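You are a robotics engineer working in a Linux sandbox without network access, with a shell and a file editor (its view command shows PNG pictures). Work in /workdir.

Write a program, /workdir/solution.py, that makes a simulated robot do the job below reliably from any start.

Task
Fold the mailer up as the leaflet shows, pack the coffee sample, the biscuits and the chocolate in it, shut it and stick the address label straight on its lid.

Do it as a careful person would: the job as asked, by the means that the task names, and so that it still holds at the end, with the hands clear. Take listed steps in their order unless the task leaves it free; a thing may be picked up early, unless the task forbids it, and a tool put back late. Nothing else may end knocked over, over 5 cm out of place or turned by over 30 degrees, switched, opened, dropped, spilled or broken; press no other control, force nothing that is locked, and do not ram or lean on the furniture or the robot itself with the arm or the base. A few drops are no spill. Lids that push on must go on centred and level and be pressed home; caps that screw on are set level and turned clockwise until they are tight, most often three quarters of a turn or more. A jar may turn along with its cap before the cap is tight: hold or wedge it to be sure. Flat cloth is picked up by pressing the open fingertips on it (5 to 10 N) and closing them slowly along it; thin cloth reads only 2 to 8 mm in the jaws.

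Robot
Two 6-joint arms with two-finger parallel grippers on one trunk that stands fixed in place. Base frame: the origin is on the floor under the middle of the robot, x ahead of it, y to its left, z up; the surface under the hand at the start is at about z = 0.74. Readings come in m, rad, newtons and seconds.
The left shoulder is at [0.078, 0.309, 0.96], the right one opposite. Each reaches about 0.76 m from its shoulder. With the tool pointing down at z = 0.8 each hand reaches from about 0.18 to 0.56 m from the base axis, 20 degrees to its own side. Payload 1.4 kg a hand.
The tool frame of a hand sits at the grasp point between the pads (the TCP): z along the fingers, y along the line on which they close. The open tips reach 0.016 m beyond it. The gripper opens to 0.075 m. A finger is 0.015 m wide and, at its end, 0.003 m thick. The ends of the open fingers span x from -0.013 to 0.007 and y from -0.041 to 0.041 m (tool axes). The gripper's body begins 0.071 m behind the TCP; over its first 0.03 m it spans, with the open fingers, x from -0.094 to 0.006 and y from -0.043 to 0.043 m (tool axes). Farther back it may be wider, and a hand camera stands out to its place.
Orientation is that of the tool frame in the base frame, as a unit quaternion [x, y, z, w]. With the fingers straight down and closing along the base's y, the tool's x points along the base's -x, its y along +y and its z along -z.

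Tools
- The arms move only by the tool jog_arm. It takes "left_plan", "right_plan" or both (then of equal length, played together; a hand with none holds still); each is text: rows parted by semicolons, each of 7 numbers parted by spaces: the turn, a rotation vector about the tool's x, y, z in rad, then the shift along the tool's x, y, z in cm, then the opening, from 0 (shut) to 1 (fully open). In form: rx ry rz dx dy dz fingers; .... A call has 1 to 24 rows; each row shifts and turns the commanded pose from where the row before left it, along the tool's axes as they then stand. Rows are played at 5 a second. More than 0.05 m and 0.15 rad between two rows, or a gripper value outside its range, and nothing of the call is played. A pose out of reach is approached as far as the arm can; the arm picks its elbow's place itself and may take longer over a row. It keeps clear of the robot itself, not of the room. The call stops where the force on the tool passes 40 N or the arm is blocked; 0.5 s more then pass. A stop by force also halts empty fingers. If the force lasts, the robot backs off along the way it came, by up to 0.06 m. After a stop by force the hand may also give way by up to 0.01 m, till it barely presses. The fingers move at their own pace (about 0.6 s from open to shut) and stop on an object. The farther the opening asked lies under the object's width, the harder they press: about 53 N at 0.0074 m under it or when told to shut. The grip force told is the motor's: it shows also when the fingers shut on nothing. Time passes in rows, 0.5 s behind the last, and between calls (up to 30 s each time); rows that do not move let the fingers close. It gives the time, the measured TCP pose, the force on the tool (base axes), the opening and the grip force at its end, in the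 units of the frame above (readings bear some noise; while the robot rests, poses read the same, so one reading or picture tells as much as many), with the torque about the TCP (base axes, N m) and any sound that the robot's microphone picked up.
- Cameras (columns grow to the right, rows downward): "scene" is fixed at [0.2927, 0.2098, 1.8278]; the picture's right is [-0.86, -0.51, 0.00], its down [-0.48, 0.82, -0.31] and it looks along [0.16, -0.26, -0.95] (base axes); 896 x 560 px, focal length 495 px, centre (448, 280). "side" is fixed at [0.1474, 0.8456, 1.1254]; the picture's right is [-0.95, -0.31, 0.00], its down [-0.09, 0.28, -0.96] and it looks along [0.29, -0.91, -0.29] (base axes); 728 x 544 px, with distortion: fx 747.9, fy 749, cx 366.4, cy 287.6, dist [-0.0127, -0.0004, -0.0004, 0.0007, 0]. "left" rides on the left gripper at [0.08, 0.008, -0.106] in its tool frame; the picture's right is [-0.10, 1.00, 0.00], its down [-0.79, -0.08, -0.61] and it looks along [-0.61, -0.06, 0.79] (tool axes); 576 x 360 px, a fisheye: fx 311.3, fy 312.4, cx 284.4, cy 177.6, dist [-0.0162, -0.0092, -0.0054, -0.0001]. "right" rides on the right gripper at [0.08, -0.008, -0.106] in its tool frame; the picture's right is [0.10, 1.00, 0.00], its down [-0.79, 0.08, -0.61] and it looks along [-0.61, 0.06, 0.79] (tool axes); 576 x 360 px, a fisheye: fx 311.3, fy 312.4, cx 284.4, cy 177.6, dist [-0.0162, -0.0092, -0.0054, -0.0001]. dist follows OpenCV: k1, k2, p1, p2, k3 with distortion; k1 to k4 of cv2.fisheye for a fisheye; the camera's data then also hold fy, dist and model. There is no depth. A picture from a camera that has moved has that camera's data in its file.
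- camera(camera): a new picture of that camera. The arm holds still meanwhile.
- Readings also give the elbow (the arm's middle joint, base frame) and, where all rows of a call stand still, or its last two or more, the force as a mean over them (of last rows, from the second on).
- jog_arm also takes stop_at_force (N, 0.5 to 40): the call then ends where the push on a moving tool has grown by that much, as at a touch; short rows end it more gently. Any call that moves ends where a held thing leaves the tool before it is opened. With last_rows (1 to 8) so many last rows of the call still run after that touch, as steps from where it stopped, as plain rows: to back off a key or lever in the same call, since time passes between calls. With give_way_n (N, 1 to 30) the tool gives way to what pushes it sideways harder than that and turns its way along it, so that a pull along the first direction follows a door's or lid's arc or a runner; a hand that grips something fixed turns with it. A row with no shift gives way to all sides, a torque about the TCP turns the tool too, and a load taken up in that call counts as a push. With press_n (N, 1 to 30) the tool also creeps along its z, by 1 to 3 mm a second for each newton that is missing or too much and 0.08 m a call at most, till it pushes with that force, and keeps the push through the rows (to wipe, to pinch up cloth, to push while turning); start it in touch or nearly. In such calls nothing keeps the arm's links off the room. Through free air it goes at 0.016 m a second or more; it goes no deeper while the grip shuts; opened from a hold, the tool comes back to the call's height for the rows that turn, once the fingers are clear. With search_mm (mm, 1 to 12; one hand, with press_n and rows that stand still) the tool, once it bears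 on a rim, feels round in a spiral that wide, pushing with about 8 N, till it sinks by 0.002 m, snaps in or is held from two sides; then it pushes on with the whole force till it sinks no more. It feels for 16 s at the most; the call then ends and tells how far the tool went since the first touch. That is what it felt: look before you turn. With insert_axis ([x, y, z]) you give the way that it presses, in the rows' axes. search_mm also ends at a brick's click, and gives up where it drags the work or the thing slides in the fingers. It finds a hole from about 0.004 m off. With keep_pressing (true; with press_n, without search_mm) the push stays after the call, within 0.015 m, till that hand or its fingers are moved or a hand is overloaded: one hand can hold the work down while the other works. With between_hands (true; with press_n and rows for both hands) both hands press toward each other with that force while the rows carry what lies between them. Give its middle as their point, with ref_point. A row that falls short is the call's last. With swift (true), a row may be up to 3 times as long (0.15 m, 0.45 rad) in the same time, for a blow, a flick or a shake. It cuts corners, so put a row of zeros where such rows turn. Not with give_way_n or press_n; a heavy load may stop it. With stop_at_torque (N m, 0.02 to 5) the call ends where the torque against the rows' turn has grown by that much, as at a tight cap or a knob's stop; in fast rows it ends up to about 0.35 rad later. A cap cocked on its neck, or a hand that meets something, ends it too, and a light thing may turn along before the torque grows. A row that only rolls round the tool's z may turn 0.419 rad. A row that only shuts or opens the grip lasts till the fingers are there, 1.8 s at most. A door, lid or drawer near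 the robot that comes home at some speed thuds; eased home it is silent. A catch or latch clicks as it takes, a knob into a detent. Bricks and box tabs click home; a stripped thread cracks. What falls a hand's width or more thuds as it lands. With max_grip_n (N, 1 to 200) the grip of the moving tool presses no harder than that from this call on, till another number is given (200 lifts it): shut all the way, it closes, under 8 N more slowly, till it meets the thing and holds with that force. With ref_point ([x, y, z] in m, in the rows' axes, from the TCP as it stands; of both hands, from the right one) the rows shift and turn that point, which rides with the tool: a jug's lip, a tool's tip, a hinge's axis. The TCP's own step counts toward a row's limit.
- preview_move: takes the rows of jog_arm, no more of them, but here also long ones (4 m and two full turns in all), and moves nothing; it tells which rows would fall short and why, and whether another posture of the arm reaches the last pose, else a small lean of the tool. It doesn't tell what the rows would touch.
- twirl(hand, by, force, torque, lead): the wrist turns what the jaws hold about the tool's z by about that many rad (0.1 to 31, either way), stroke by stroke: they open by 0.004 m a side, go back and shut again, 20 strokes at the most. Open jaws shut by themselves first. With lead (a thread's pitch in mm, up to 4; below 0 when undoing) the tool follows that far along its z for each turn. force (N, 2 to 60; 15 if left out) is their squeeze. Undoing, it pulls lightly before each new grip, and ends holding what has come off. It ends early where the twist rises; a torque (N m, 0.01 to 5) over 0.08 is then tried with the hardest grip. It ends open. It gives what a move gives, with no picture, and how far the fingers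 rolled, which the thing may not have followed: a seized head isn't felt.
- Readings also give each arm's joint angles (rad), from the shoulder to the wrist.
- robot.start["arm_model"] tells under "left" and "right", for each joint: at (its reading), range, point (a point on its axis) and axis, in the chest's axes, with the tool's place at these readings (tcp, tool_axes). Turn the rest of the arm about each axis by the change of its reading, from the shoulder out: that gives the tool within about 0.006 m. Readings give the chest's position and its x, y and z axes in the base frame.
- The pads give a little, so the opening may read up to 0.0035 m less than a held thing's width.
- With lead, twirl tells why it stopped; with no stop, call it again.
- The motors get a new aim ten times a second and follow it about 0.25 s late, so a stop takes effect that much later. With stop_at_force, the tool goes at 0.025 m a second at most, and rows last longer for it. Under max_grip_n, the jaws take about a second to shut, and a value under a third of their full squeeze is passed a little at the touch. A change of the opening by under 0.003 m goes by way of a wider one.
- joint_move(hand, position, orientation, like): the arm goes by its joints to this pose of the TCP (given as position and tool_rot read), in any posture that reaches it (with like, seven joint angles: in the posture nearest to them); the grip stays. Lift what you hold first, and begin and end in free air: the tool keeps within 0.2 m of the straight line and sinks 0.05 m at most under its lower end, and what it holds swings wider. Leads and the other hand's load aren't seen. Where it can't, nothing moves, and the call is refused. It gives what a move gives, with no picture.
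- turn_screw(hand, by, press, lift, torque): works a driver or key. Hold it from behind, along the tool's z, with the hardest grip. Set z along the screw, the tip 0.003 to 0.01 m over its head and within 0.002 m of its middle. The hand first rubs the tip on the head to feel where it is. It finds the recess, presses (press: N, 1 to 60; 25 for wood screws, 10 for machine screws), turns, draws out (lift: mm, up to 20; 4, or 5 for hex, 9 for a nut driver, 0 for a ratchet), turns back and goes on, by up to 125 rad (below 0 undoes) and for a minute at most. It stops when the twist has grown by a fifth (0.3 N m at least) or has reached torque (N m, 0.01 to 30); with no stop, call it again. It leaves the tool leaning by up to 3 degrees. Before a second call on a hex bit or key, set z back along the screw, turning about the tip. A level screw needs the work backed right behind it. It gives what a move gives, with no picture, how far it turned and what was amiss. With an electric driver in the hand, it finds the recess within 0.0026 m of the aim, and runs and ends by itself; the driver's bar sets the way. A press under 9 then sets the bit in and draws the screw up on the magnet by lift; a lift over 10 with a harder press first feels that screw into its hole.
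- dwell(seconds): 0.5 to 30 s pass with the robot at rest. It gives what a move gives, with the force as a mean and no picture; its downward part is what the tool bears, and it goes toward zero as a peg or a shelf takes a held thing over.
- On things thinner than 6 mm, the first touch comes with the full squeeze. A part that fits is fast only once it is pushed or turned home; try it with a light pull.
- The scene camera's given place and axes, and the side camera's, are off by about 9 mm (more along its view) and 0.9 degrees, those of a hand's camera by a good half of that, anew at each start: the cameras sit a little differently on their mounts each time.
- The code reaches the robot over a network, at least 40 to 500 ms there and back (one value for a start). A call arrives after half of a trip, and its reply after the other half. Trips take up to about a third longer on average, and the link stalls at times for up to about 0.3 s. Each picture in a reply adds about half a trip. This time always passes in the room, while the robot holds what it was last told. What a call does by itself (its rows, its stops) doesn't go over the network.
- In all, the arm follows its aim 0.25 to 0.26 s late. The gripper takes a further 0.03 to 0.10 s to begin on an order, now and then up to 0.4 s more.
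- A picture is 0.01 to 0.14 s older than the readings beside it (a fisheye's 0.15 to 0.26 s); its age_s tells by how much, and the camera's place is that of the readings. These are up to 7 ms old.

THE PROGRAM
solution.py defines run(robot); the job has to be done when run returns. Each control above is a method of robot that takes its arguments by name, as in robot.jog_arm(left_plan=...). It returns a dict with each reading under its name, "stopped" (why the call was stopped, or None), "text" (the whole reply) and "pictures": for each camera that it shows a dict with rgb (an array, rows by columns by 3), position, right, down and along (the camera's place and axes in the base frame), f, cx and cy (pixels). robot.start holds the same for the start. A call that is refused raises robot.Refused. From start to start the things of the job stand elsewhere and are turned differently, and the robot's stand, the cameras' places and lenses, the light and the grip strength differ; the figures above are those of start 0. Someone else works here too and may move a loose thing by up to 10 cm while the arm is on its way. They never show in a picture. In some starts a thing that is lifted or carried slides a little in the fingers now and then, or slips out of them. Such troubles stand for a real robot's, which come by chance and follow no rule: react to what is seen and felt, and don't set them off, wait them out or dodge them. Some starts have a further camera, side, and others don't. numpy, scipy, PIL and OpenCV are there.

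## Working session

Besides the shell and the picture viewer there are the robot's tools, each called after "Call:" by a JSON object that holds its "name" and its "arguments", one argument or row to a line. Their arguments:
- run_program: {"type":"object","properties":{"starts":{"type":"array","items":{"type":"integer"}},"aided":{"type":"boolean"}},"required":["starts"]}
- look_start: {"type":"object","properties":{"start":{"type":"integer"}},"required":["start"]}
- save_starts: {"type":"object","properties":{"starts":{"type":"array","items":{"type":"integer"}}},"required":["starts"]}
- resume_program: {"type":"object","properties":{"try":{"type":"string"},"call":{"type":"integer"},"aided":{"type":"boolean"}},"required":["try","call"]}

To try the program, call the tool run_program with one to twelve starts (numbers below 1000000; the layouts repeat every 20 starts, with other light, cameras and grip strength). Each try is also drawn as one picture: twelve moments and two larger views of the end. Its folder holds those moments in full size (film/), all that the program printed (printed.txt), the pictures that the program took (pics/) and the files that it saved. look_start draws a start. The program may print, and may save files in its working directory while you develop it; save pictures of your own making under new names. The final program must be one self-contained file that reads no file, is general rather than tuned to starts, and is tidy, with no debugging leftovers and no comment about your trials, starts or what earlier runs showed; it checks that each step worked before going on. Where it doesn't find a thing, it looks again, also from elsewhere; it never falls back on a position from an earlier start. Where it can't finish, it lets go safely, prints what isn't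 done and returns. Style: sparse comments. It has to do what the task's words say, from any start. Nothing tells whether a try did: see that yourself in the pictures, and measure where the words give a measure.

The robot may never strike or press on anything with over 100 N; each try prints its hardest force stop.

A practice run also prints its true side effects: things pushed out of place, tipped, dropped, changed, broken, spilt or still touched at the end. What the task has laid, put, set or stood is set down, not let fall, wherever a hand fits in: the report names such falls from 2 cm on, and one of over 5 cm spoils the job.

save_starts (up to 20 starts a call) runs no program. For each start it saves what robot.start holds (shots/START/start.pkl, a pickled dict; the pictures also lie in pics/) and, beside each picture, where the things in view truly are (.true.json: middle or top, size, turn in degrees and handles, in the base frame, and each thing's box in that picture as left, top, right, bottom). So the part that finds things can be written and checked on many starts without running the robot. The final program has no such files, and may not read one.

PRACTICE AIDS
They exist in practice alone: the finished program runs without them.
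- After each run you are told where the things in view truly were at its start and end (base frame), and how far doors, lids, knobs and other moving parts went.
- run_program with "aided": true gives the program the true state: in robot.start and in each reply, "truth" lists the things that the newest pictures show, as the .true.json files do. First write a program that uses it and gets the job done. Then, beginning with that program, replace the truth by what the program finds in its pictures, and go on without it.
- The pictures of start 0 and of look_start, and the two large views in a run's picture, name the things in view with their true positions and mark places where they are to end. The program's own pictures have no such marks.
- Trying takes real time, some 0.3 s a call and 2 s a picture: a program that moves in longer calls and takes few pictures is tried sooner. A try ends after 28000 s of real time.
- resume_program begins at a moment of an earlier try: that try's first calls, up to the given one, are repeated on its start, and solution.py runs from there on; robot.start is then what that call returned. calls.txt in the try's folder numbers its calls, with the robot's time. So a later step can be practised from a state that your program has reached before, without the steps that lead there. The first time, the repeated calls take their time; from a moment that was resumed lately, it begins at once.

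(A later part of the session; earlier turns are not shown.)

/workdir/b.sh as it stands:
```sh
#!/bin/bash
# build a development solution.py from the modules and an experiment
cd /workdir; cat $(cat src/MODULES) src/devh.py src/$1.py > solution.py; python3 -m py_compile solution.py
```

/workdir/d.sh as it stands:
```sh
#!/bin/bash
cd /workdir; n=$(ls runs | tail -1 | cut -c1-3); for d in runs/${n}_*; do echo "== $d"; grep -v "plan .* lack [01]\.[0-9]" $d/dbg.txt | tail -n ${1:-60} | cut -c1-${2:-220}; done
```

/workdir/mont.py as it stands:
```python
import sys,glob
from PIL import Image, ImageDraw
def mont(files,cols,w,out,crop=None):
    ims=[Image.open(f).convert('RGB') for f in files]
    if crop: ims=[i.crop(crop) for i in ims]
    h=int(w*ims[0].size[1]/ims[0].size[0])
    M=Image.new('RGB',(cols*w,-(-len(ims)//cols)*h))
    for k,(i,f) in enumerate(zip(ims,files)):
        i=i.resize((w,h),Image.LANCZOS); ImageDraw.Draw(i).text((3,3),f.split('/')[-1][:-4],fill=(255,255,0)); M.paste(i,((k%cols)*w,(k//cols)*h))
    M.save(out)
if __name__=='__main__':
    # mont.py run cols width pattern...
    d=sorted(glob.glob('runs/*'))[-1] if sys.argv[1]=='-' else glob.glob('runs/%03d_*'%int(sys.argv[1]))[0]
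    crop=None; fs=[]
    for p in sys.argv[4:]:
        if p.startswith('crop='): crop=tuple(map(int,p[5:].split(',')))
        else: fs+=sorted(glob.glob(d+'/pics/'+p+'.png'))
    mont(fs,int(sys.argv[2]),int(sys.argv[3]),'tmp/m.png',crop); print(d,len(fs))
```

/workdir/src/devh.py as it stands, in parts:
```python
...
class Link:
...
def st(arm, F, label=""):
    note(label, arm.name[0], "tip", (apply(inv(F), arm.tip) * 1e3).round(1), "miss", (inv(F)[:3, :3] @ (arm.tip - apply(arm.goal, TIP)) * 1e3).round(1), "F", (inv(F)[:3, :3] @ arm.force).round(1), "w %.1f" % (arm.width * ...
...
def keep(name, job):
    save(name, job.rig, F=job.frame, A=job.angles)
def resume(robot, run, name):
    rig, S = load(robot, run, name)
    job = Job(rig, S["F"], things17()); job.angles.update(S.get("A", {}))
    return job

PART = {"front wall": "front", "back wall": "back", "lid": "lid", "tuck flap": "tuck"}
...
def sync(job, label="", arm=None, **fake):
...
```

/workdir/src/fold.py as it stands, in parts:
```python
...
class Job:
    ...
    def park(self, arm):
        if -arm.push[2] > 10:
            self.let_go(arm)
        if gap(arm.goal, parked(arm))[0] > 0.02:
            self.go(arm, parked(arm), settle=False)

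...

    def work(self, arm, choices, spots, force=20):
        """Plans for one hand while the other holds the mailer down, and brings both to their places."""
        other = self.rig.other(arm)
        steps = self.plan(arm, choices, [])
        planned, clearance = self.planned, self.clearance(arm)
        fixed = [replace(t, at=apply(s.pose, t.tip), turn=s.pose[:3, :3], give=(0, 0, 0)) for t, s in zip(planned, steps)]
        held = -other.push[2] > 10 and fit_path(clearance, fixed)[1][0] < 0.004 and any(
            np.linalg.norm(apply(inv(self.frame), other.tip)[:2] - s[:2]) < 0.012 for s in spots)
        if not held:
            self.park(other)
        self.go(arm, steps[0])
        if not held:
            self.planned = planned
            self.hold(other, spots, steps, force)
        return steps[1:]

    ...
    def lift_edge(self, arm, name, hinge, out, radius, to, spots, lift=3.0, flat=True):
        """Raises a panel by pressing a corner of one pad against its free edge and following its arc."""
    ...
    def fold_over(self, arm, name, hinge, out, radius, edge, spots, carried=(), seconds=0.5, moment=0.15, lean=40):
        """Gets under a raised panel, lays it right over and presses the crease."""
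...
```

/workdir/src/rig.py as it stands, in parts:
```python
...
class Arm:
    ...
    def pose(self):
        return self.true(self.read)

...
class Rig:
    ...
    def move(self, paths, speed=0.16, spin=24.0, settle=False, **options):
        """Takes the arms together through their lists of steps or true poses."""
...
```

```bash
cd /workdir; cat > src/x2.py <<'E'
def main(robot):
    job=resume(robot,'033_start17','back'); rig=job.rig
    L,R=rig.left,rig.right
    A=[(u,v,0.07) for u,v in ((-0.015,0.02),(-0.015,0.03),(-0.015,0.045))]
    job.lift_edge(R,'front',(-0.059,-0.07,0),(-1,0,0),0.07,45,A,lift=5)
    sync(job,'lifted',R,front=18); st(L,job.frame,f'{L.pose[:3,2]} {L.pose[:3,0]}')
    job.lift_edge(R,'front',(-0.059,-0.07,0),(-1,0,0),0.07,75,A,lift=5,flat=False)
    sync(job,'lifted',R,front=35)
    job.park(L)
    keep('front1',job)
    B=[(0.022,0.04,0.07),(0.022,0.05,0.07),(0.025,0.05,0.05)]
    job.fold_over(R,'front',(-0.059,-0.07,0),(-1,0,0),0.055,0.07,B,('left front ear','right front ear'),3,0.35,30)
    st(L,job.frame,f'{L.pose[:3,2]} {L.pose[:3,0]}')
    job.park(L)
    sync(job,'folded',R,front=98)
    job.park(R)
    keep('front',job)
E
sed -i 's/def work(self, arm, choices, spots, force=20)/def work(self, arm, choices, spots, force=23)/' src/fold.py
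./b.sh x2; python3 fake.py 2>&1 | tail -30
```

```text
  plan right lack 0.0  choice 0
  plan left lack 0.0  choice 2
[-0.38  -0.519 -0.766] [ 0.452  0.618 -0.643] l tip [-15.   30.    5.7] miss [0. 0. 0.] F [0. 0. 0.] w 70.0
  plan right lack 0.0  choice 0
  plan right lack 0.0  choice 0
  plan left lack 0.5 left back ear choice 2
[-0.38  -0.519 -0.766] [ 0.452  0.618 -0.643] l tip [22.  50.   5.7] miss [ 0. -0. -0.] F [0. 0. 0.] w 70.0
robot time 81 s, cpu 9 s
```

Call:
{"name": "resume_program", "arguments": {
  "try": "033_start17",
  "call": 161,
  "aided": true
}}

```text
start 17: the program ran to its end; ended at 400 s after 48 calls; force stops 0; side effects: none; picture: runs/034_start17/film.png
truly, at the start (base frame, m): mailer middle [0.341, -0.033, 0.741], turned -101.0 degrees; coffee sample middle [0.593, 0.288, 0.756], turned 88.0 degrees; mailer inside top [0.345, -0.034, 0.743], turned -101.0 degrees; biscuits middle [0.499, 0.302, 0.756], turned 79.0 degrees; chocolate middle [0.407, 0.305, 0.756], turned 87.0 degrees; address label middle [0.436, -0.362, 0.815], turned -101.0 degrees; mailer right outer wall middle [0.317, -0.16, 0.741], turned to -0.0 degrees (shut 90.0, open 0.0); mailer right wall top middle [0.309, -0.198, 0.741], turned to 0.0 degrees (shut 90.0, open 0.0); mailer right front ear middle [0.228, -0.13, 0.741], turned to -0.0 degrees (shut 90.0, open 0.0); mailer right back ear middle [0.41, -0.165, 0.741], turned to 0.0 degrees (shut 90.0, open 0.0); mailer front wall middle [0.249, -0.015, 0.741], turned to 0.0 degrees (shut 90.0, open 0.0); mailer back wall middle [0.434, -0.051, 0.741], turned to -0.0 degrees (shut 90.0, open 0.0); mailer right inner wall middle [0.302, -0.235, 0.741], turned to 0.0 degrees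 (shut 90.0, open 0.0); mailer right lid wing middle [0.504, -0.176, 0.741], turned to 0.0 degrees (shut 90.0, open 0.0); mailer left outer wall middle [0.366, 0.093, 0.741], turned to -0.0 degrees (shut 90.0, open 0.0); mailer lid middle [0.525, -0.069, 0.741], turned to -0.0 degrees (shut 90.0, open 0.0)
truly, at the end (base frame, m): mailer middle [0.398, -0.043, 0.742], turned -87.0 degrees; coffee sample middle [0.593, 0.288, 0.756], turned 88.0 degrees; mailer inside top [0.402, -0.043, 0.743], turned -87.0 degrees; biscuits middle [0.499, 0.302, 0.756], turned 79.0 degrees; chocolate middle [0.407, 0.305, 0.756], turned 87.0 degrees; address label middle [0.436, -0.362, 0.815], turned -101.0 degrees; label feeder middle [0.476, -0.37, 0.777], turned -101.0 degrees; mailer right inner wall middle [0.408, -0.249, 0.742], turned to -0.0 degrees (shut 90.0, open 0.0); mailer right wall top middle [0.406, -0.211, 0.742], turned to -0.0 degrees (shut 90.0, open 0.0); gift goods board middle [0.499, 0.298, 0.744], turned 84.0 degrees; green t-shirt middle [0.503, 0.583, 0.784]; mailer right front ear middle [0.311, -0.164, 0.742], turned to 0.0 degrees (shut 90.0, open 0.0); mailer right outer wall middle [0.404, -0.172, 0.742], turned to 0.0 degrees (shut 90.0, open 0.0); mailer left inner wall middle [0.388, 0.162, 0.742], turned to -0.0 degrees (shut 90.0, open 0.0); mailer left wall top middle [0.39, 0.124, 0.742], turned to 0.0 degrees (shut 90.0, open 0.0); mailer right back ear middle [0.481, -0.13, 0.78], turned to 90.0 degrees (shut 90.0, open 0.0)
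truly, parts that move: mailer right outer wall turns from 90 (shut) to 0 (open) degrees: -0 at the start, -0 to 0.2 on the way, 0 at the end; mailer right wall top turns from 90 (shut) to 0 (open) degrees: 0 at the start, 0 to 0 on the way, -0 at the end; mailer right front ear turns from 90 (shut) to 0 (open) degrees: -0 at the start, -0 to -0 on the way, 0 at the end; mailer right back ear turns from 90 (shut) to 0 (open) degrees: 0 at the start, 0 to 90 on the way, 90 at the end; mailer front wall turns from 90 (shut) to 0 (open) degrees: 0 at the start, 0 to 0.8 on the way, 0 at the end; mailer back wall turns from 90 (shut) to 0 (open) degrees: -0 at the start, -0.1 to 92.3 on the way, 24.4 at the end; mailer right inner wall turns from 90 (shut) to 0 (open) degrees: 0 at the start, 0 to 0 on the way, -0 at the end; mailer right lid wing turns from 90 (shut) to 0 (open) degrees: 0 at the start, 0 to 0 on the way, 0 at the end
```

```bash
cd /workdir; ./d.sh 60 200; python3 mont.py - 3 480 '*_side' crop=100,60,640,500
```

```text
== runs/034_start17
[179] lifted [0.403, -0.043, 0.741] 2.000 0 back=40 Lbackear=90 Rbackear=90
[179] [-0.38  -0.524 -0.762] [ 0.441  0.621 -0.647] l tip [-15.5  33.3   4.1] miss [ 0.   3.  -1.6] F [-1.   2.6 26.4] w 70.4
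[186] lifted [0.403, -0.044, 0.741] 2.000 0 back=40 Lbackear=90 Rbackear=90
[189] CHECKPOINT front1
[202] [-0.306 -0.541 -0.783] [ 0.503  0.607 -0.616] l tip [44.8 42.3  6.1] miss [22.8 -7.7  0.4] F [ 1.6  0.8 25.2] w 69.5
[208] folded [0.398, -0.043, 0.742] 3.000 0 back=24 Lbackear=95 Rbackear=90
[209] CHECKPOINT front
runs/034_start17 3
```

```bash
cd /workdir; cat >> src/devh.py <<'E'
def stepwise(job, name, cams=()):
    """From now on, moves of more than 4 steps are made step by step, with readings."""
    rig = job.rig; move = type(rig).move
    def slow(paths, **kw):
        (arm, steps), = list(paths.items())[:1]
        if FAKE or not isinstance(steps, list) or len(steps) < 5 or not any(isinstance(s, Step) and np.any(s.push) for s in steps): return move(rig, paths, **kw)
        for k, s in enumerate(steps):
            if move(rig, {arm: s}, **kw): return "stopped"
            A = {}
            for c in (*cams, arm.name):
                rig.robot.camera(camera=c); A.update({PART.get(n[7:], n): t["now"] for n, t in Link.truth.items() if "now" in t})
            m = Link.truth.get("mailer", {})
            st(arm, job.frame, f"{k} {[A.get(n) for n in name]} {m.get('centre')} {m.get('yaw')} t{m.get('tilt')}")
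    rig.move = slow
E
cat > src/x2.py <<'E'
def main(robot):
    job=resume(robot,'033_start17','back'); rig=job.rig
    L,R=rig.left,rig.right
    A=[(u,v,0.07) for u,v in ((-0.015,0.02),(-0.015,0.03),(-0.015,0.045))]
    stepwise(job,['front'])
    job.lift_edge(R,'front',(-0.059,-0.07,0),(-1,0,0),0.07,30,A,lift=5)
E
./b.sh x2; python3 fake.py 2>&1 | tail -1
```

```text
robot time 22 s, cpu 4 s
```

Call:
{"name": "resume_program", "arguments": {
  "try": "033_start17",
  "call": 161,
  "aided": true
}}

```text
start 17: the program ran to its end; ended at 322 s after 27 calls; force stops 1, the hardest at 40 N; side effects: gift box is still touched; picture: runs/035_start17/film.png
truly, at the start (base frame, m): mailer middle [0.341, -0.033, 0.741], turned -101.0 degrees; coffee sample middle [0.593, 0.288, 0.756], turned 88.0 degrees; mailer inside top [0.345, -0.034, 0.743], turned -101.0 degrees; biscuits middle [0.499, 0.302, 0.756], turned 79.0 degrees; chocolate middle [0.407, 0.305, 0.756], turned 87.0 degrees; address label middle [0.436, -0.362, 0.815], turned -101.0 degrees; mailer right outer wall middle [0.317, -0.16, 0.741], turned to -0.0 degrees (shut 90.0, open 0.0); mailer right wall top middle [0.309, -0.198, 0.741], turned to 0.0 degrees (shut 90.0, open 0.0); mailer right front ear middle [0.228, -0.13, 0.741], turned to -0.0 degrees (shut 90.0, open 0.0); mailer right back ear middle [0.41, -0.165, 0.741], turned to 0.0 degrees (shut 90.0, open 0.0); mailer front wall middle [0.249, -0.015, 0.741], turned to 0.0 degrees (shut 90.0, open 0.0); mailer back wall middle [0.434, -0.051, 0.741], turned to -0.0 degrees (shut 90.0, open 0.0); mailer right inner wall middle [0.302, -0.235, 0.741], turned to 0.0 degrees (shut 90.0, open 0.0);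 mailer right lid wing middle [0.504, -0.176, 0.741], turned to 0.0 degrees (shut 90.0, open 0.0); mailer left outer wall middle [0.366, 0.093, 0.741], turned to -0.0 degrees (shut 90.0, open 0.0); mailer lid middle [0.525, -0.069, 0.741], turned to -0.0 degrees (shut 90.0, open 0.0)
truly, at the end (base frame, m): mailer middle [0.405, -0.045, 0.741], turned -88.0 degrees; coffee sample middle [0.593, 0.288, 0.756], turned 88.0 degrees; mailer inside top [0.409, -0.044, 0.743], turned -88.0 degrees; biscuits middle [0.499, 0.302, 0.756], turned 79.0 degrees; chocolate middle [0.407, 0.305, 0.756], turned 87.0 degrees; address label middle [0.436, -0.362, 0.815], turned -101.0 degrees; mailer right front ear middle [0.316, -0.164, 0.742], turned to 0.0 degrees (shut 90.0, open 0.0); mailer front wall middle [0.311, -0.048, 0.742], turned to 0.0 degrees (shut 90.0, open 0.0); mailer left outer wall middle [0.401, 0.084, 0.742], turned to 0.3 degrees (shut 90.0, open 0.0); mailer left back ear middle [0.47, 0.048, 0.784], turned to 89.7 degrees (shut 90.0, open 0.0); mailer back wall middle [0.491, -0.042, 0.764], turned to 39.8 degrees (shut 90.0, open 0.0); mailer left front ear middle [0.308, 0.069, 0.742], turned to 0.3 degrees (shut 90.0, open 0.0); mailer right outer wall middle [0.409, -0.173, 0.742], turned to 0.0 degrees (shut 90.0, open 0.0); mailer left wall top middle [0.399, 0.123, 0.742], turned to -0.0 degrees (shut 90.0, open 0.0); mailer right back ear middle [0.476, -0.132, 0.784], turned to 90.0 degrees (shut 90.0, open 0.0); mailer right wall top middle [0.41, -0.212, 0.742], turned to 0.0 degrees (shut 90.0, open 0.0)
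truly, parts that move: mailer right outer wall turns from 90 (shut) to 0 (open) degrees: -0 at the start, -0 to 0.1 on the way, 0 at the end; mailer right wall top turns from 90 (shut) to 0 (open) degrees: 0 at the start, 0 to 0 on the way, 0 at the end; mailer right front ear turns from 90 (shut) to 0 (open) degrees: -0 at the start, -0 to -0 on the way, 0 at the end; mailer right back ear turns from 90 (shut) to 0 (open) degrees: 0 at the start, 0 to 90 on the way, 90 at the end; mailer front wall turns from 90 (shut) to 0 (open) degrees: 0 at the start, 0 to 4.5 on the way, 0 at the end; mailer back wall turns from 90 (shut) to 0 (open) degrees: -0 at the start, -0 to 41.3 on the way, 39.8 at the end; mailer right inner wall turns from 90 (shut) to 0 (open) degrees: 0 at the start, 0 to 0 on the way, 0 at the end; mailer right lid wing turns from 90 (shut) to 0 (open) degrees: 0 at the start, 0 to 0 on the way, 0 at the end
```

```bash
cd /workdir; ./d.sh 60 200; python3 mont.py - 4 380 '*_right' crop=140,40,440,240
```

```text
== runs/035_start17
[173] 0 [0.7] [0.4, -0.044, 0.741] -90.0 t0 r tip [-115.5  -62.3    7.5] miss [-1.2 -0.3 -1. ] F [0.4 0.9 2.4] w 44.9
[175] 1 [0.7] [0.4, -0.044, 0.741] -90.0 t0 r tip [-117.6  -65.     3. ] miss [-4.3 -3.  -0.6] F [-0.4  0.6  9.5] w 45.1
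[177] 2 [0.7] [0.4, -0.044, 0.741] -90.0 t0 r tip [-117.2  -65.2    3.2] miss [-3.9 -3.2 -0.4] F [-3.2 -2.2  8.6] w 45.1
[179] 3 [0.7] [0.4, -0.044, 0.741] -90.0 t0 r tip [-107.4  -65.     3.8] miss [-3.1 -3.   0.2] F [-6.4 -2.5  3.2] w 45.0
[181] 4 [0.6] [0.4, -0.044, 0.741] -90.0 t0 r tip [-108.2  -64.7    2.9] miss [-3.9 -2.7 -0.7] F [-6.3 -2.4 10.4] w 44.5
[183] 5 [0.6] [0.401, -0.044, 0.741] -90.0 t0 r tip [-105.5  -65.5    4.5] miss [ 0.8 -3.5  0.9] F [-4.3  2.5  6.7] w 45.2
[185] 6 [0.7] [0.401, -0.044, 0.741] -89.0 t0 r tip [-103.8  -65.8    5.9] miss [ 3.5 -3.8  2.4] F [-4.7  1.2 -2.4] w 45.2
[187] 7 [4.5] [0.403, -0.044, 0.741] -89.0 t0 r tip [-101.9  -67.1   10.9] miss [ 5.  -5.1 -0. ] F [-7.4 -2.  -5.4] w 45.1
[188] STOPPED stopped in row 3 (left hand): the force on the tool passed its limit at 40 N (the readings are from after the stop); the commanded pose is now the measured one
runs/035_start17 8
```

View /workdir/tmp/m.png

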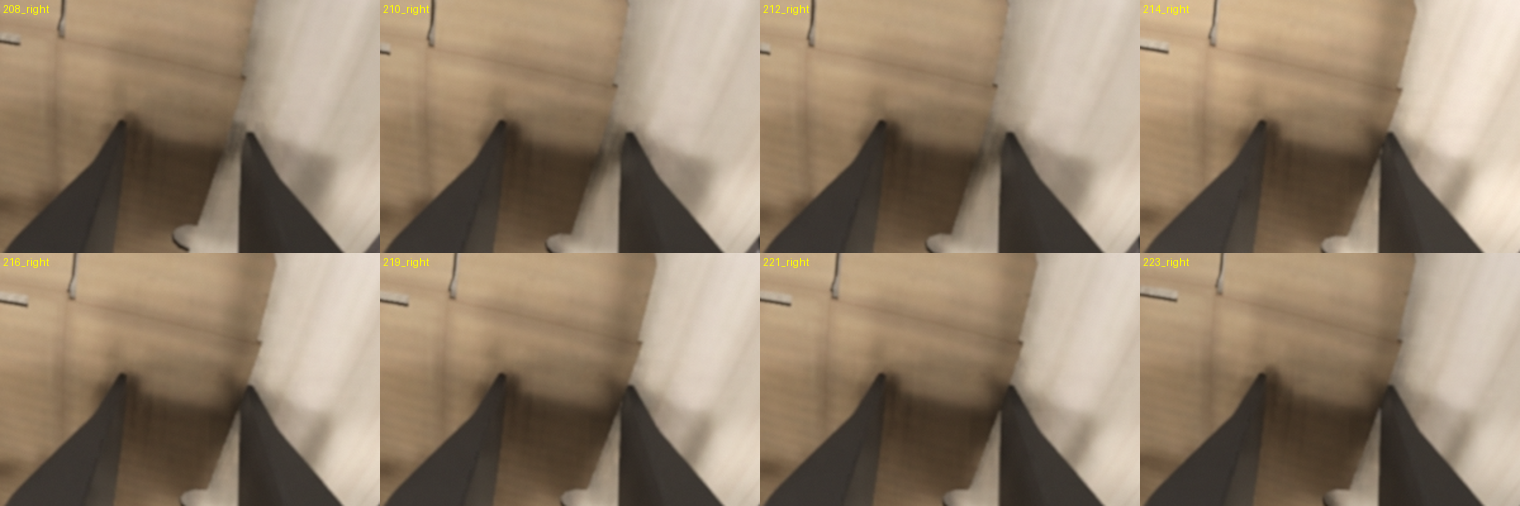

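```bash
cd /workdir; ls; wc -l src/*.py devh.py; cat src/core.py src/model.py
```

```text
__pycache__
b.sh
d.sh
dev.py
fake.py
mont.py
pics
runs
shots
solution.py
src
start0
tmp
   34 src/bot0.py
  146 src/calib.py
  175 src/core.py
  102 src/devh.py
  190 src/fold.py
  176 src/model.py
  183 src/rig.py
  187 src/space.py
   22 src/x0.py
   19 src/x1.py
    6 src/x2.py
   27 src/x3.py
 1267 total
from dataclasses import dataclass, replace

import numpy as np
import cv2
from scipy.sparse.csgraph import dijkstra
from scipy.spatial.distance import cdist
from scipy.spatial.transform import Rotation as Rot

HANDS = ("left", "right")
UP = np.array([0.0, 0.0, 1.0])
DOWN = np.diag([-1.0, 1.0, -1.0])


def vec(*a):
    return np.array(a, float)


def unit(v):
    return np.asarray(v, float) / np.linalg.norm(v)


def dot(a, b):
    return (a * b).sum(-1)


def rot(axis, deg):
    return Rot.from_rotvec(unit(axis) * np.radians(deg)).as_matrix()


def rz(deg):
    return rot(UP, deg)


def pose(p, R=np.eye(3)):
    T = np.zeros((*np.broadcast_shapes(np.shape(p)[:-1], R.shape[:-2]), 4, 4))
    T[..., :3, :3], T[..., :3, 3], T[..., 3, 3] = R, p, 1
    return T


def inv(T):
    return pose(-T[:3, :3].T @ T[:3, 3], T[:3, :3].T)


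def apply(T, p):
    return np.asarray(p, float) @ T[:3, :3].T + T[:3, 3]


def rotvec(R):
    return Rot.from_matrix(R).as_rotvec()


def twist(x):
    return pose(x[:3], Rot.from_rotvec(x[3:6]).as_matrix())


def blend(A, B, s):
    w = rotvec(A[:3, :3].T @ B[:3, :3])
    return pose(A[:3, 3] + s * (B[:3, 3] - A[:3, 3]), A[:3, :3] @ Rot.from_rotvec(s * w).as_matrix())


def gap(A, B):
    return np.linalg.norm(A[:3, 3] - B[:3, 3]), np.linalg.norm(rotvec(A[:3, :3].T @ B[:3, :3]))


def wrap(deg, period=360.0):
    return (deg + period / 2) % period - period / 2


class Chain:
    """Kinematics of one arm; the dummy third joint is left out."""

    def __init__(self, model, chest):
        keep = [0, 1, 3, 4, 5, 6]
        self.q0 = np.array(model["at"])[keep]
        self.lo, self.hi = np.array(model["range"])[keep].T
        self.point = np.array(model["point"])[keep] + chest
        self.axis = np.array([unit(model["axis"][k]) for k in keep])
        self.T0 = pose(np.array(model["tcp"]) + chest, Rot.from_matrix(np.array(model["tool_axes"]).T).as_matrix())

    def frames(self, q):
        Rs = Rot.from_rotvec(self.axis * (q - self.q0)[:, None]).as_matrix()
        T, points, axes = np.eye(4), [], []
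        for R, p, a in zip(Rs, self.point, self.axis):
            points.append(T[:3, :3] @ p + T[:3, 3])
            axes.append(T[:3, :3] @ a)
            T = T @ pose(p - R @ p, R)
        return T @ self.T0, np.array(points), np.array(axes)

    def fk(self, q):
        q = np.asarray(q)
        T = self.T0
        for k in range(5, -1, -1):
            R = Rot.from_rotvec(np.outer(q[..., k] - self.q0[k], self.axis[k])).as_matrix()
            T = pose(self.point[k] - R @ self.point[k], R) @ T
        return T.reshape(*q.shape[:-1], 4, 4)

    def solve(self, goal):
        """For tool poses: joint angles (elbow up), their margin to the limits, and points along the arm."""
        R = goal[..., :3, :3]
        x, z = R[..., 0], R[..., 2]
        root = vec(*self.point[0, :2], self.point[1, 2])
        w = goal[..., :3, 3] - R @ vec(0.044, 0, 0.1665) - root
        yaw = np.arctan2(w[..., 1], w[..., 0])
        out = np.stack([np.cos(yaw), np.sin(yaw), 0 * yaw], -1)
        across = np.cross(UP, out)
        pitch = np.arctan2(-z[..., 2], dot(z, out))
        link = out * np.cos(pitch)[..., None] - UP * np.sin(pitch)[..., None]
        fore_end = w - 0.074 * link
        r, h = dot(fore_end, out) - 0.02, fore_end[..., 2]
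        upper, fore, span = 0.264, 0.2522, np.hypot(r, h)
        bend = np.arccos(np.clip((span ** 2 - upper ** 2 - fore ** 2) / (2 * upper * fore), -1, 1))
        q2 = np.arctan2(r, h) - np.arctan2(fore * np.sin(bend), upper + fore * np.cos(bend))
        q3 = bend + 0.24
        front = np.cross(across, link)
        roll = np.arctan2(dot(np.cross(front, x), z), dot(front, x))
        side = self.axis[0, 2]
        swing = np.pi / 2 - side * np.arcsin(np.clip(dot(z, across), -1, 1))
        q = np.stack([side * yaw, q2, q3, pitch + np.pi / 2 - q2 - q3, swing, side * roll], -1)
        margin = np.minimum(np.minimum(q - self.lo, self.hi - q).min(-1), (upper + fore - 0.008 - span) * 10)
        elbow = out * (0.02 + upper * np.sin(q2))[..., None] + UP * (upper * np.cos(q2))[..., None]
        limb = [elbow + s * (fore_end - elbow) for s in np.linspace(0, 1, 6)]
        limb += [w, w - 0.06 * front, fore_end - 0.045 * front + 0.02 * link, 0.7 * elbow, 0.4 * elbow]
        return q, margin, root + np.stack(limb, -2)

    def ik(self, goal):
        return self.solve(goal)[:2]


class Camera:
    def __init__(self, pic):
        self.rgb = pic.get("rgb")
        R = np.array([pic["right"], pic["down"], pic["along"]], float).T
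        self.T = pose(pic["position"], Rot.from_matrix(R).as_matrix())
        self.f = vec(pic["f"], pic.get("fy", pic["f"]))
        self.c = vec(pic["cx"], pic["cy"])
        self.model = pic.get("model")
        self.dist = np.array(pic.get("dist", np.zeros(5)), float)

    def pixels(self, local):
        x = local[..., :2]
        if self.model == "fisheye":
            r = np.linalg.norm(x, axis=-1) + 1e-12
            t = np.arctan2(r, local[..., 2])
            k, t2 = self.dist, np.minimum(t * t, 2.0)
            x = x * (t * (1 + t2 * (k[0] + t2 * (k[1] + t2 * (k[2] + t2 * k[3])))) / r)[..., None]
        else:
            x = x / np.maximum(local[..., 2:], 1e-6)
            r2 = np.minimum((x * x).sum(-1, keepdims=True), 2.0)
            x = x * (1 + r2 * (self.dist[0] + r2 * self.dist[1]))
        return x * self.f + self.c

    def project(self, points, T=None):
        return self.pixels(apply(inv(self.T if T is None else T), points))

    def rays(self, px):
        x = (np.asarray(px, float) - self.c) / self.f
        r = np.linalg.norm(x, axis=-1, keepdims=True) + 1e-12
        t, k = r.copy(), self.dist
        for _ in range(8):
            t2 = t * t
            t = r / (1 + t2 * (k[0] + t2 * (k[1] + (t2 * (k[2] + t2 * k[3]) if self.model == "fisheye" else 0))))
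        if self.model != "fisheye":
            t = np.arctan(t)
        return np.concatenate([x / r * np.sin(t), np.cos(t)], -1)

    def on_plane(self, px, z, T=None):
        T = self.T if T is None else T
        d = self.rays(px) @ T[:3, :3].T
        return T[:3, 3] + d * ((z - T[2, 3]) / d[..., 2])[..., None]

    def top_view(self, frame, lo, hi, step, T=None):
        """The plane z = 0 of a frame, with rows along its x and columns along its y."""
        a, b = np.meshgrid(np.arange(lo[0], hi[0], step), np.arange(lo[1], hi[1], step), indexing="ij")
        px = self.project(apply(frame, np.stack([a, b, 0 * a], -1)), T).astype(np.float32)
        return cv2.remap(self.rgb, px[..., 0], px[..., 1], cv2.INTER_LINEAR)


# The mailer's frame: origin in the middle of its floor panel, x toward the lid, y to the left.
TABLE = 0.74
HALF = 0.0015
SIDES = {"left": 1, "right": -1}


def mirrored(half):
    return half + [(u, -v) for u, v in half[::-1]]


def build_panels():
    """name: (parent, point on the crease, direction away from the crease, outline), in mm on the flat blank."""
    P = {"floor": (None, (0, 0), (1, 0), mirrored([(-59, 93.2), (59, 93.2)]))}
    P["front"] = ("floor", (-59, 0), (-1, 0), mirrored([(-129, 90), (-59, 90)]))
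    P["back"] = ("floor", (59, 0), (1, 0), mirrored([(59, 90), (130.2, 90)]))
    P["lid"] = ("back", (130.2, 0), (1, 0), mirrored([(130.2, 81.5), (243.5, 81.5)]))
    P["tuck"] = ("lid", (243.5, 0), (1, 0), mirrored([(243.5, 77), (288, 77), (297, 74.5), (303.5, 68), (306, 59)]))
    for side, s in SIDES.items():
        def add(name, parent, v, outline):
            P[f"{side} {name}"] = (parent, (0, s * v), (0, s), [(a, s * b) for a, b in outline])
        ear = [(62.5, 90), (127, 90), (127, 119), (111, 144), (62.5, 144)]
        add("front ear", "front", 90, [(-a, b) for a, b in ear])
        add("back ear", "back", 90, ear)
        add("outer", "floor", 93.2, [(-59, 93.2), (59, 93.2), (59, 164.3), (-59, 164.3)])
        add("top", f"{side} outer", 164.3, [(-55.5, 164.3), (55.5, 164.3), (55.5, 171.3), (-55.5, 171.3)])
        add("inner", f"{side} top", 171.3, [(-55.5, 171.3), (55.5, 171.3), (52, 239), (-52, 239)])
        add("wing", "lid", 81.5, [(132, 81.5), (238, 81.5), (215, 143), (183, 143), (166, 132), (151, 118), (139, 101)])
    panels = {}
    for name, (parent, at, away, outline) in P.items():
        pts = np.array(outline, float) / 1000
        if cv2.contourArea(pts.astype(np.float32), True) < 0:
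            pts = pts[::-1]
        panels[name] = (parent, vec(*at, 0) / 1000, np.cross(vec(*away, 0), UP), pts)
    return panels


PANELS = build_panels()
NAMES = list(PANELS)


def fold(angles):
    """Pose of each panel in the mailer's frame for the given crease angles in degrees."""
    out = {}
    for name, (parent, at, axis, _) in PANELS.items():
        T = out[parent] if parent else np.eye(4)
        if angles.get(name):
            R = cv2.Rodrigues(axis * np.radians(angles[name]))[0]
            T = T @ pose(at - R @ at, R)
        out[name] = T
    return np.array(list(out.values()))


def outline_samples(spacing=0.004):
    index, points, normals = [], [], []
    for k, (_, _, _, pts) in enumerate(PANELS.values()):
        for a, b in zip(pts, np.roll(pts, -1, 0)):
            n = max(1, int(np.linalg.norm(b - a) / spacing))
            for s in (np.arange(n) + 0.5) / n:
                p = a + s * (b - a)
                notch = p[0] < -0.12 and abs(p[1]) < 0.014
                tab = abs(p[1]) > 0.235 and 0.016 < abs(p[0]) < 0.046
                if not (notch or tab):
                    index.append(k), points.append((*p, 0)), normals.append(unit((b[1] - a[1], a[0] - b[0], 0)))
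    return np.array(index), np.array(points), np.array(normals)


RIM_PANEL, RIM, RIM_OUT = outline_samples()


def cast(placed, origin, rays):
    """Distance to, and index of, the first panel that each ray meets (-1 for none)."""
    depth, first = np.full(len(rays), np.inf), np.full(len(rays), -1)
    for k, (T, (_, _, _, pts)) in enumerate(zip(placed, PANELS.values())):
        o, d = apply(inv(T), origin), rays @ T[:3, :3]
        edge = np.roll(pts, -1, 0) - pts
        out = np.c_[edge[:, 1], -edge[:, 0]]
        for z in (-HALF, 0, HALF):
            t = (z - o[2]) / np.where(np.abs(d[:, 2]) < 1e-9, 1e-9, d[:, 2])
            hit = (t > 0) & (t < depth) & ((o[:2] + t[:, None] * d[:, :2]) @ out.T <= (pts * out).sum(1)).all(1)
            depth[hit], first[hit] = t[hit], k
    return depth, first


def sample(image, px):
    shape = px.shape[:-1]
    px = px.astype(np.float32).reshape(shape[0], -1, 2)
    out = cv2.remap(image, px[..., 0], px[..., 1], cv2.INTER_LINEAR, borderMode=cv2.BORDER_CONSTANT, borderValue=np.nan)
    return out.reshape(shape)


class View(Camera):
    """A picture prepared for finding card: its brownness, and where the dark robot hides things."""

    def __init__(self, pic):
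        super().__init__(pic)
        f = cv2.GaussianBlur(self.rgb.astype(np.float32), (0, 0), 0.7) + 4
        self.brown = np.log(f[..., 0] / f[..., 2])
        self.light = np.log(f.mean(2))
        dark = (f.max(2) < 0.36 * np.percentile(f.max(2), 85)).astype(np.uint8)
        dark = cv2.dilate(cv2.morphologyEx(dark, cv2.MORPH_OPEN, np.ones((4, 4), np.uint8)), np.ones((7, 7), np.uint8))
        self.dark = dark > 0
        self.clean = np.where(self.dark, np.nan, self.brown).astype(np.float32)

    def silhouette(self, T, placed, reach, use=None):
        """Outline points with card on one side and none on the other, and where the picture shows them."""
        M = placed[RIM_PANEL]
        P = np.einsum("nij,nj->ni", M[:, :3, :3], RIM) + M[:, :3, 3]
        along = np.einsum("nij,nj->ni", M[:, :3, :3], np.cross(UP, RIM_OUT))
        out = np.einsum("nij,nj->ni", M[:, :3, :3], RIM_OUT)
        px = self.project(P, T)
        t = self.project(P + 0.001 * along, T) - px
        n = np.c_[t[:, 1], -t[:, 0]] / (np.linalg.norm(t, axis=1, keepdims=True) + 1e-9)
        n *= np.sign(((self.project(P + 0.001 * out, T) - px) * n).sum(1) + 1e-12)[:, None]
        lift = HALF * np.sign(((self.project(P + 0.001 * M[:, :3, 2], T) - px) * n).sum(1))
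        local = RIM + lift[:, None] * UP
        px = self.project(P + lift[:, None] * M[:, :3, 2], T)
        h, w = self.brown.shape
        ok = (px > 3).all(1) & (px < (w - 4, h - 4)).all(1) & (apply(inv(T), P)[:, 2] > 0.01)
        if use is not None:
            ok &= np.isin(RIM_PANEL, [NAMES.index(name) for name in use])
        k = np.flatnonzero(ok)
        for d in (1.5, 4, min(reach, 12)):
            k = k[cast(placed, T[:3, 3], self.rays(px[k] + d * n[k]) @ T[:3, :3].T)[1] < 0]
        if not len(k):
            return k, local[k], n[k], px[k], np.zeros(0)
        s = np.arange(-reach - 4, reach + 4.1, 0.5)
        prof = sample(self.clean, px[k, None] + s[None, :, None] * n[k, None])
        c = np.nan_to_num(prof).cumsum(1)
        bad = np.isnan(prof).cumsum(1)
        wide = (2 * c[:, 7:-8] - c[:, :-15] - c[:, 14:-1]) / 7
        step = np.where(bad[:, 14:-1] > bad[:, :-15], -1, wide)
        at = s[7:-8] + 0.25
        best = np.argmax(np.minimum(step, 0.3) * (1 - 0.3 * (at / (reach + 1)) ** 2), 1)
        rows = np.arange(len(k))
        near = np.clip(best[:, None] + np.arange(-3, 4), 0, len(at) - 1)
        peak = np.maximum(step[rows[:, None], near] - 0.7 * step[rows, best][:, None], 0) + 1e-9
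        shift = (peak * at[near]).sum(1) / peak.sum(1)
        strength = np.where(np.isnan(prof[:, len(s) // 2]), np.nan, step[rows, best])
        return k, local[k], n[k], px[k] + shift[:, None] * n[k], strength


def fit_outline(views, state, x, sigma, reaches, use=None):
    """Fits x, where state(x) gives the cameras' poses in the mailer's frame and the crease angles.

    Returns x, its information matrix and the share of the visible outline that agrees."""
    prior, x, sigma = np.array(x, float), np.array(x, float), np.array(sigma, float)
    for reach in reaches:
        cams, angles = state(x)
        placed = fold(angles)
        found, seen = [], 0
        for view, T in zip(views, cams):
            k, local, n, target, strength = view.silhouette(T, placed, reach, use)
            good = np.nan_to_num(strength) > 0.08
            seen += np.isfinite(strength).sum()
            found.append((RIM_PANEL[k[good]], local[good], n[good], target[good]))

        def residuals(x):
            cams, angles = state(x)
            placed, r = fold(angles), []
            for view, T, (panel, local, n, target) in zip(views, cams, found):
                P = np.einsum("nij,nj->ni", placed[panel, :3, :3], local) + placed[panel, :3, 3]
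                r.append(((view.project(P, T) - target) * n).sum(1))
            return np.concatenate(r)

        r0, x0 = residuals(x), x.copy()
        J = np.array([(residuals(x + d) - r0) * 100 for d in np.diag(sigma) / 100]).T
        z = np.zeros(len(x))
        for scale in np.geomspace(reach, max(0.6, reach / 6), 6):
            w = 0.3 / (1 + ((r0 + J @ z) / scale) ** 2) ** 2 / max(1, reach / 6) ** 2
            H = (J * w[:, None]).T @ J
            z = -np.linalg.solve(H + np.eye(len(x)), J.T @ (w * r0) + (x0 - prior) / sigma)
        x = x0 + z * sigma
    agree = int((np.abs(residuals(x)) < 1.5).sum())
    return x, H / np.outer(sigma, sigma), agree, seenwc: devh.py: No such file or directory
```

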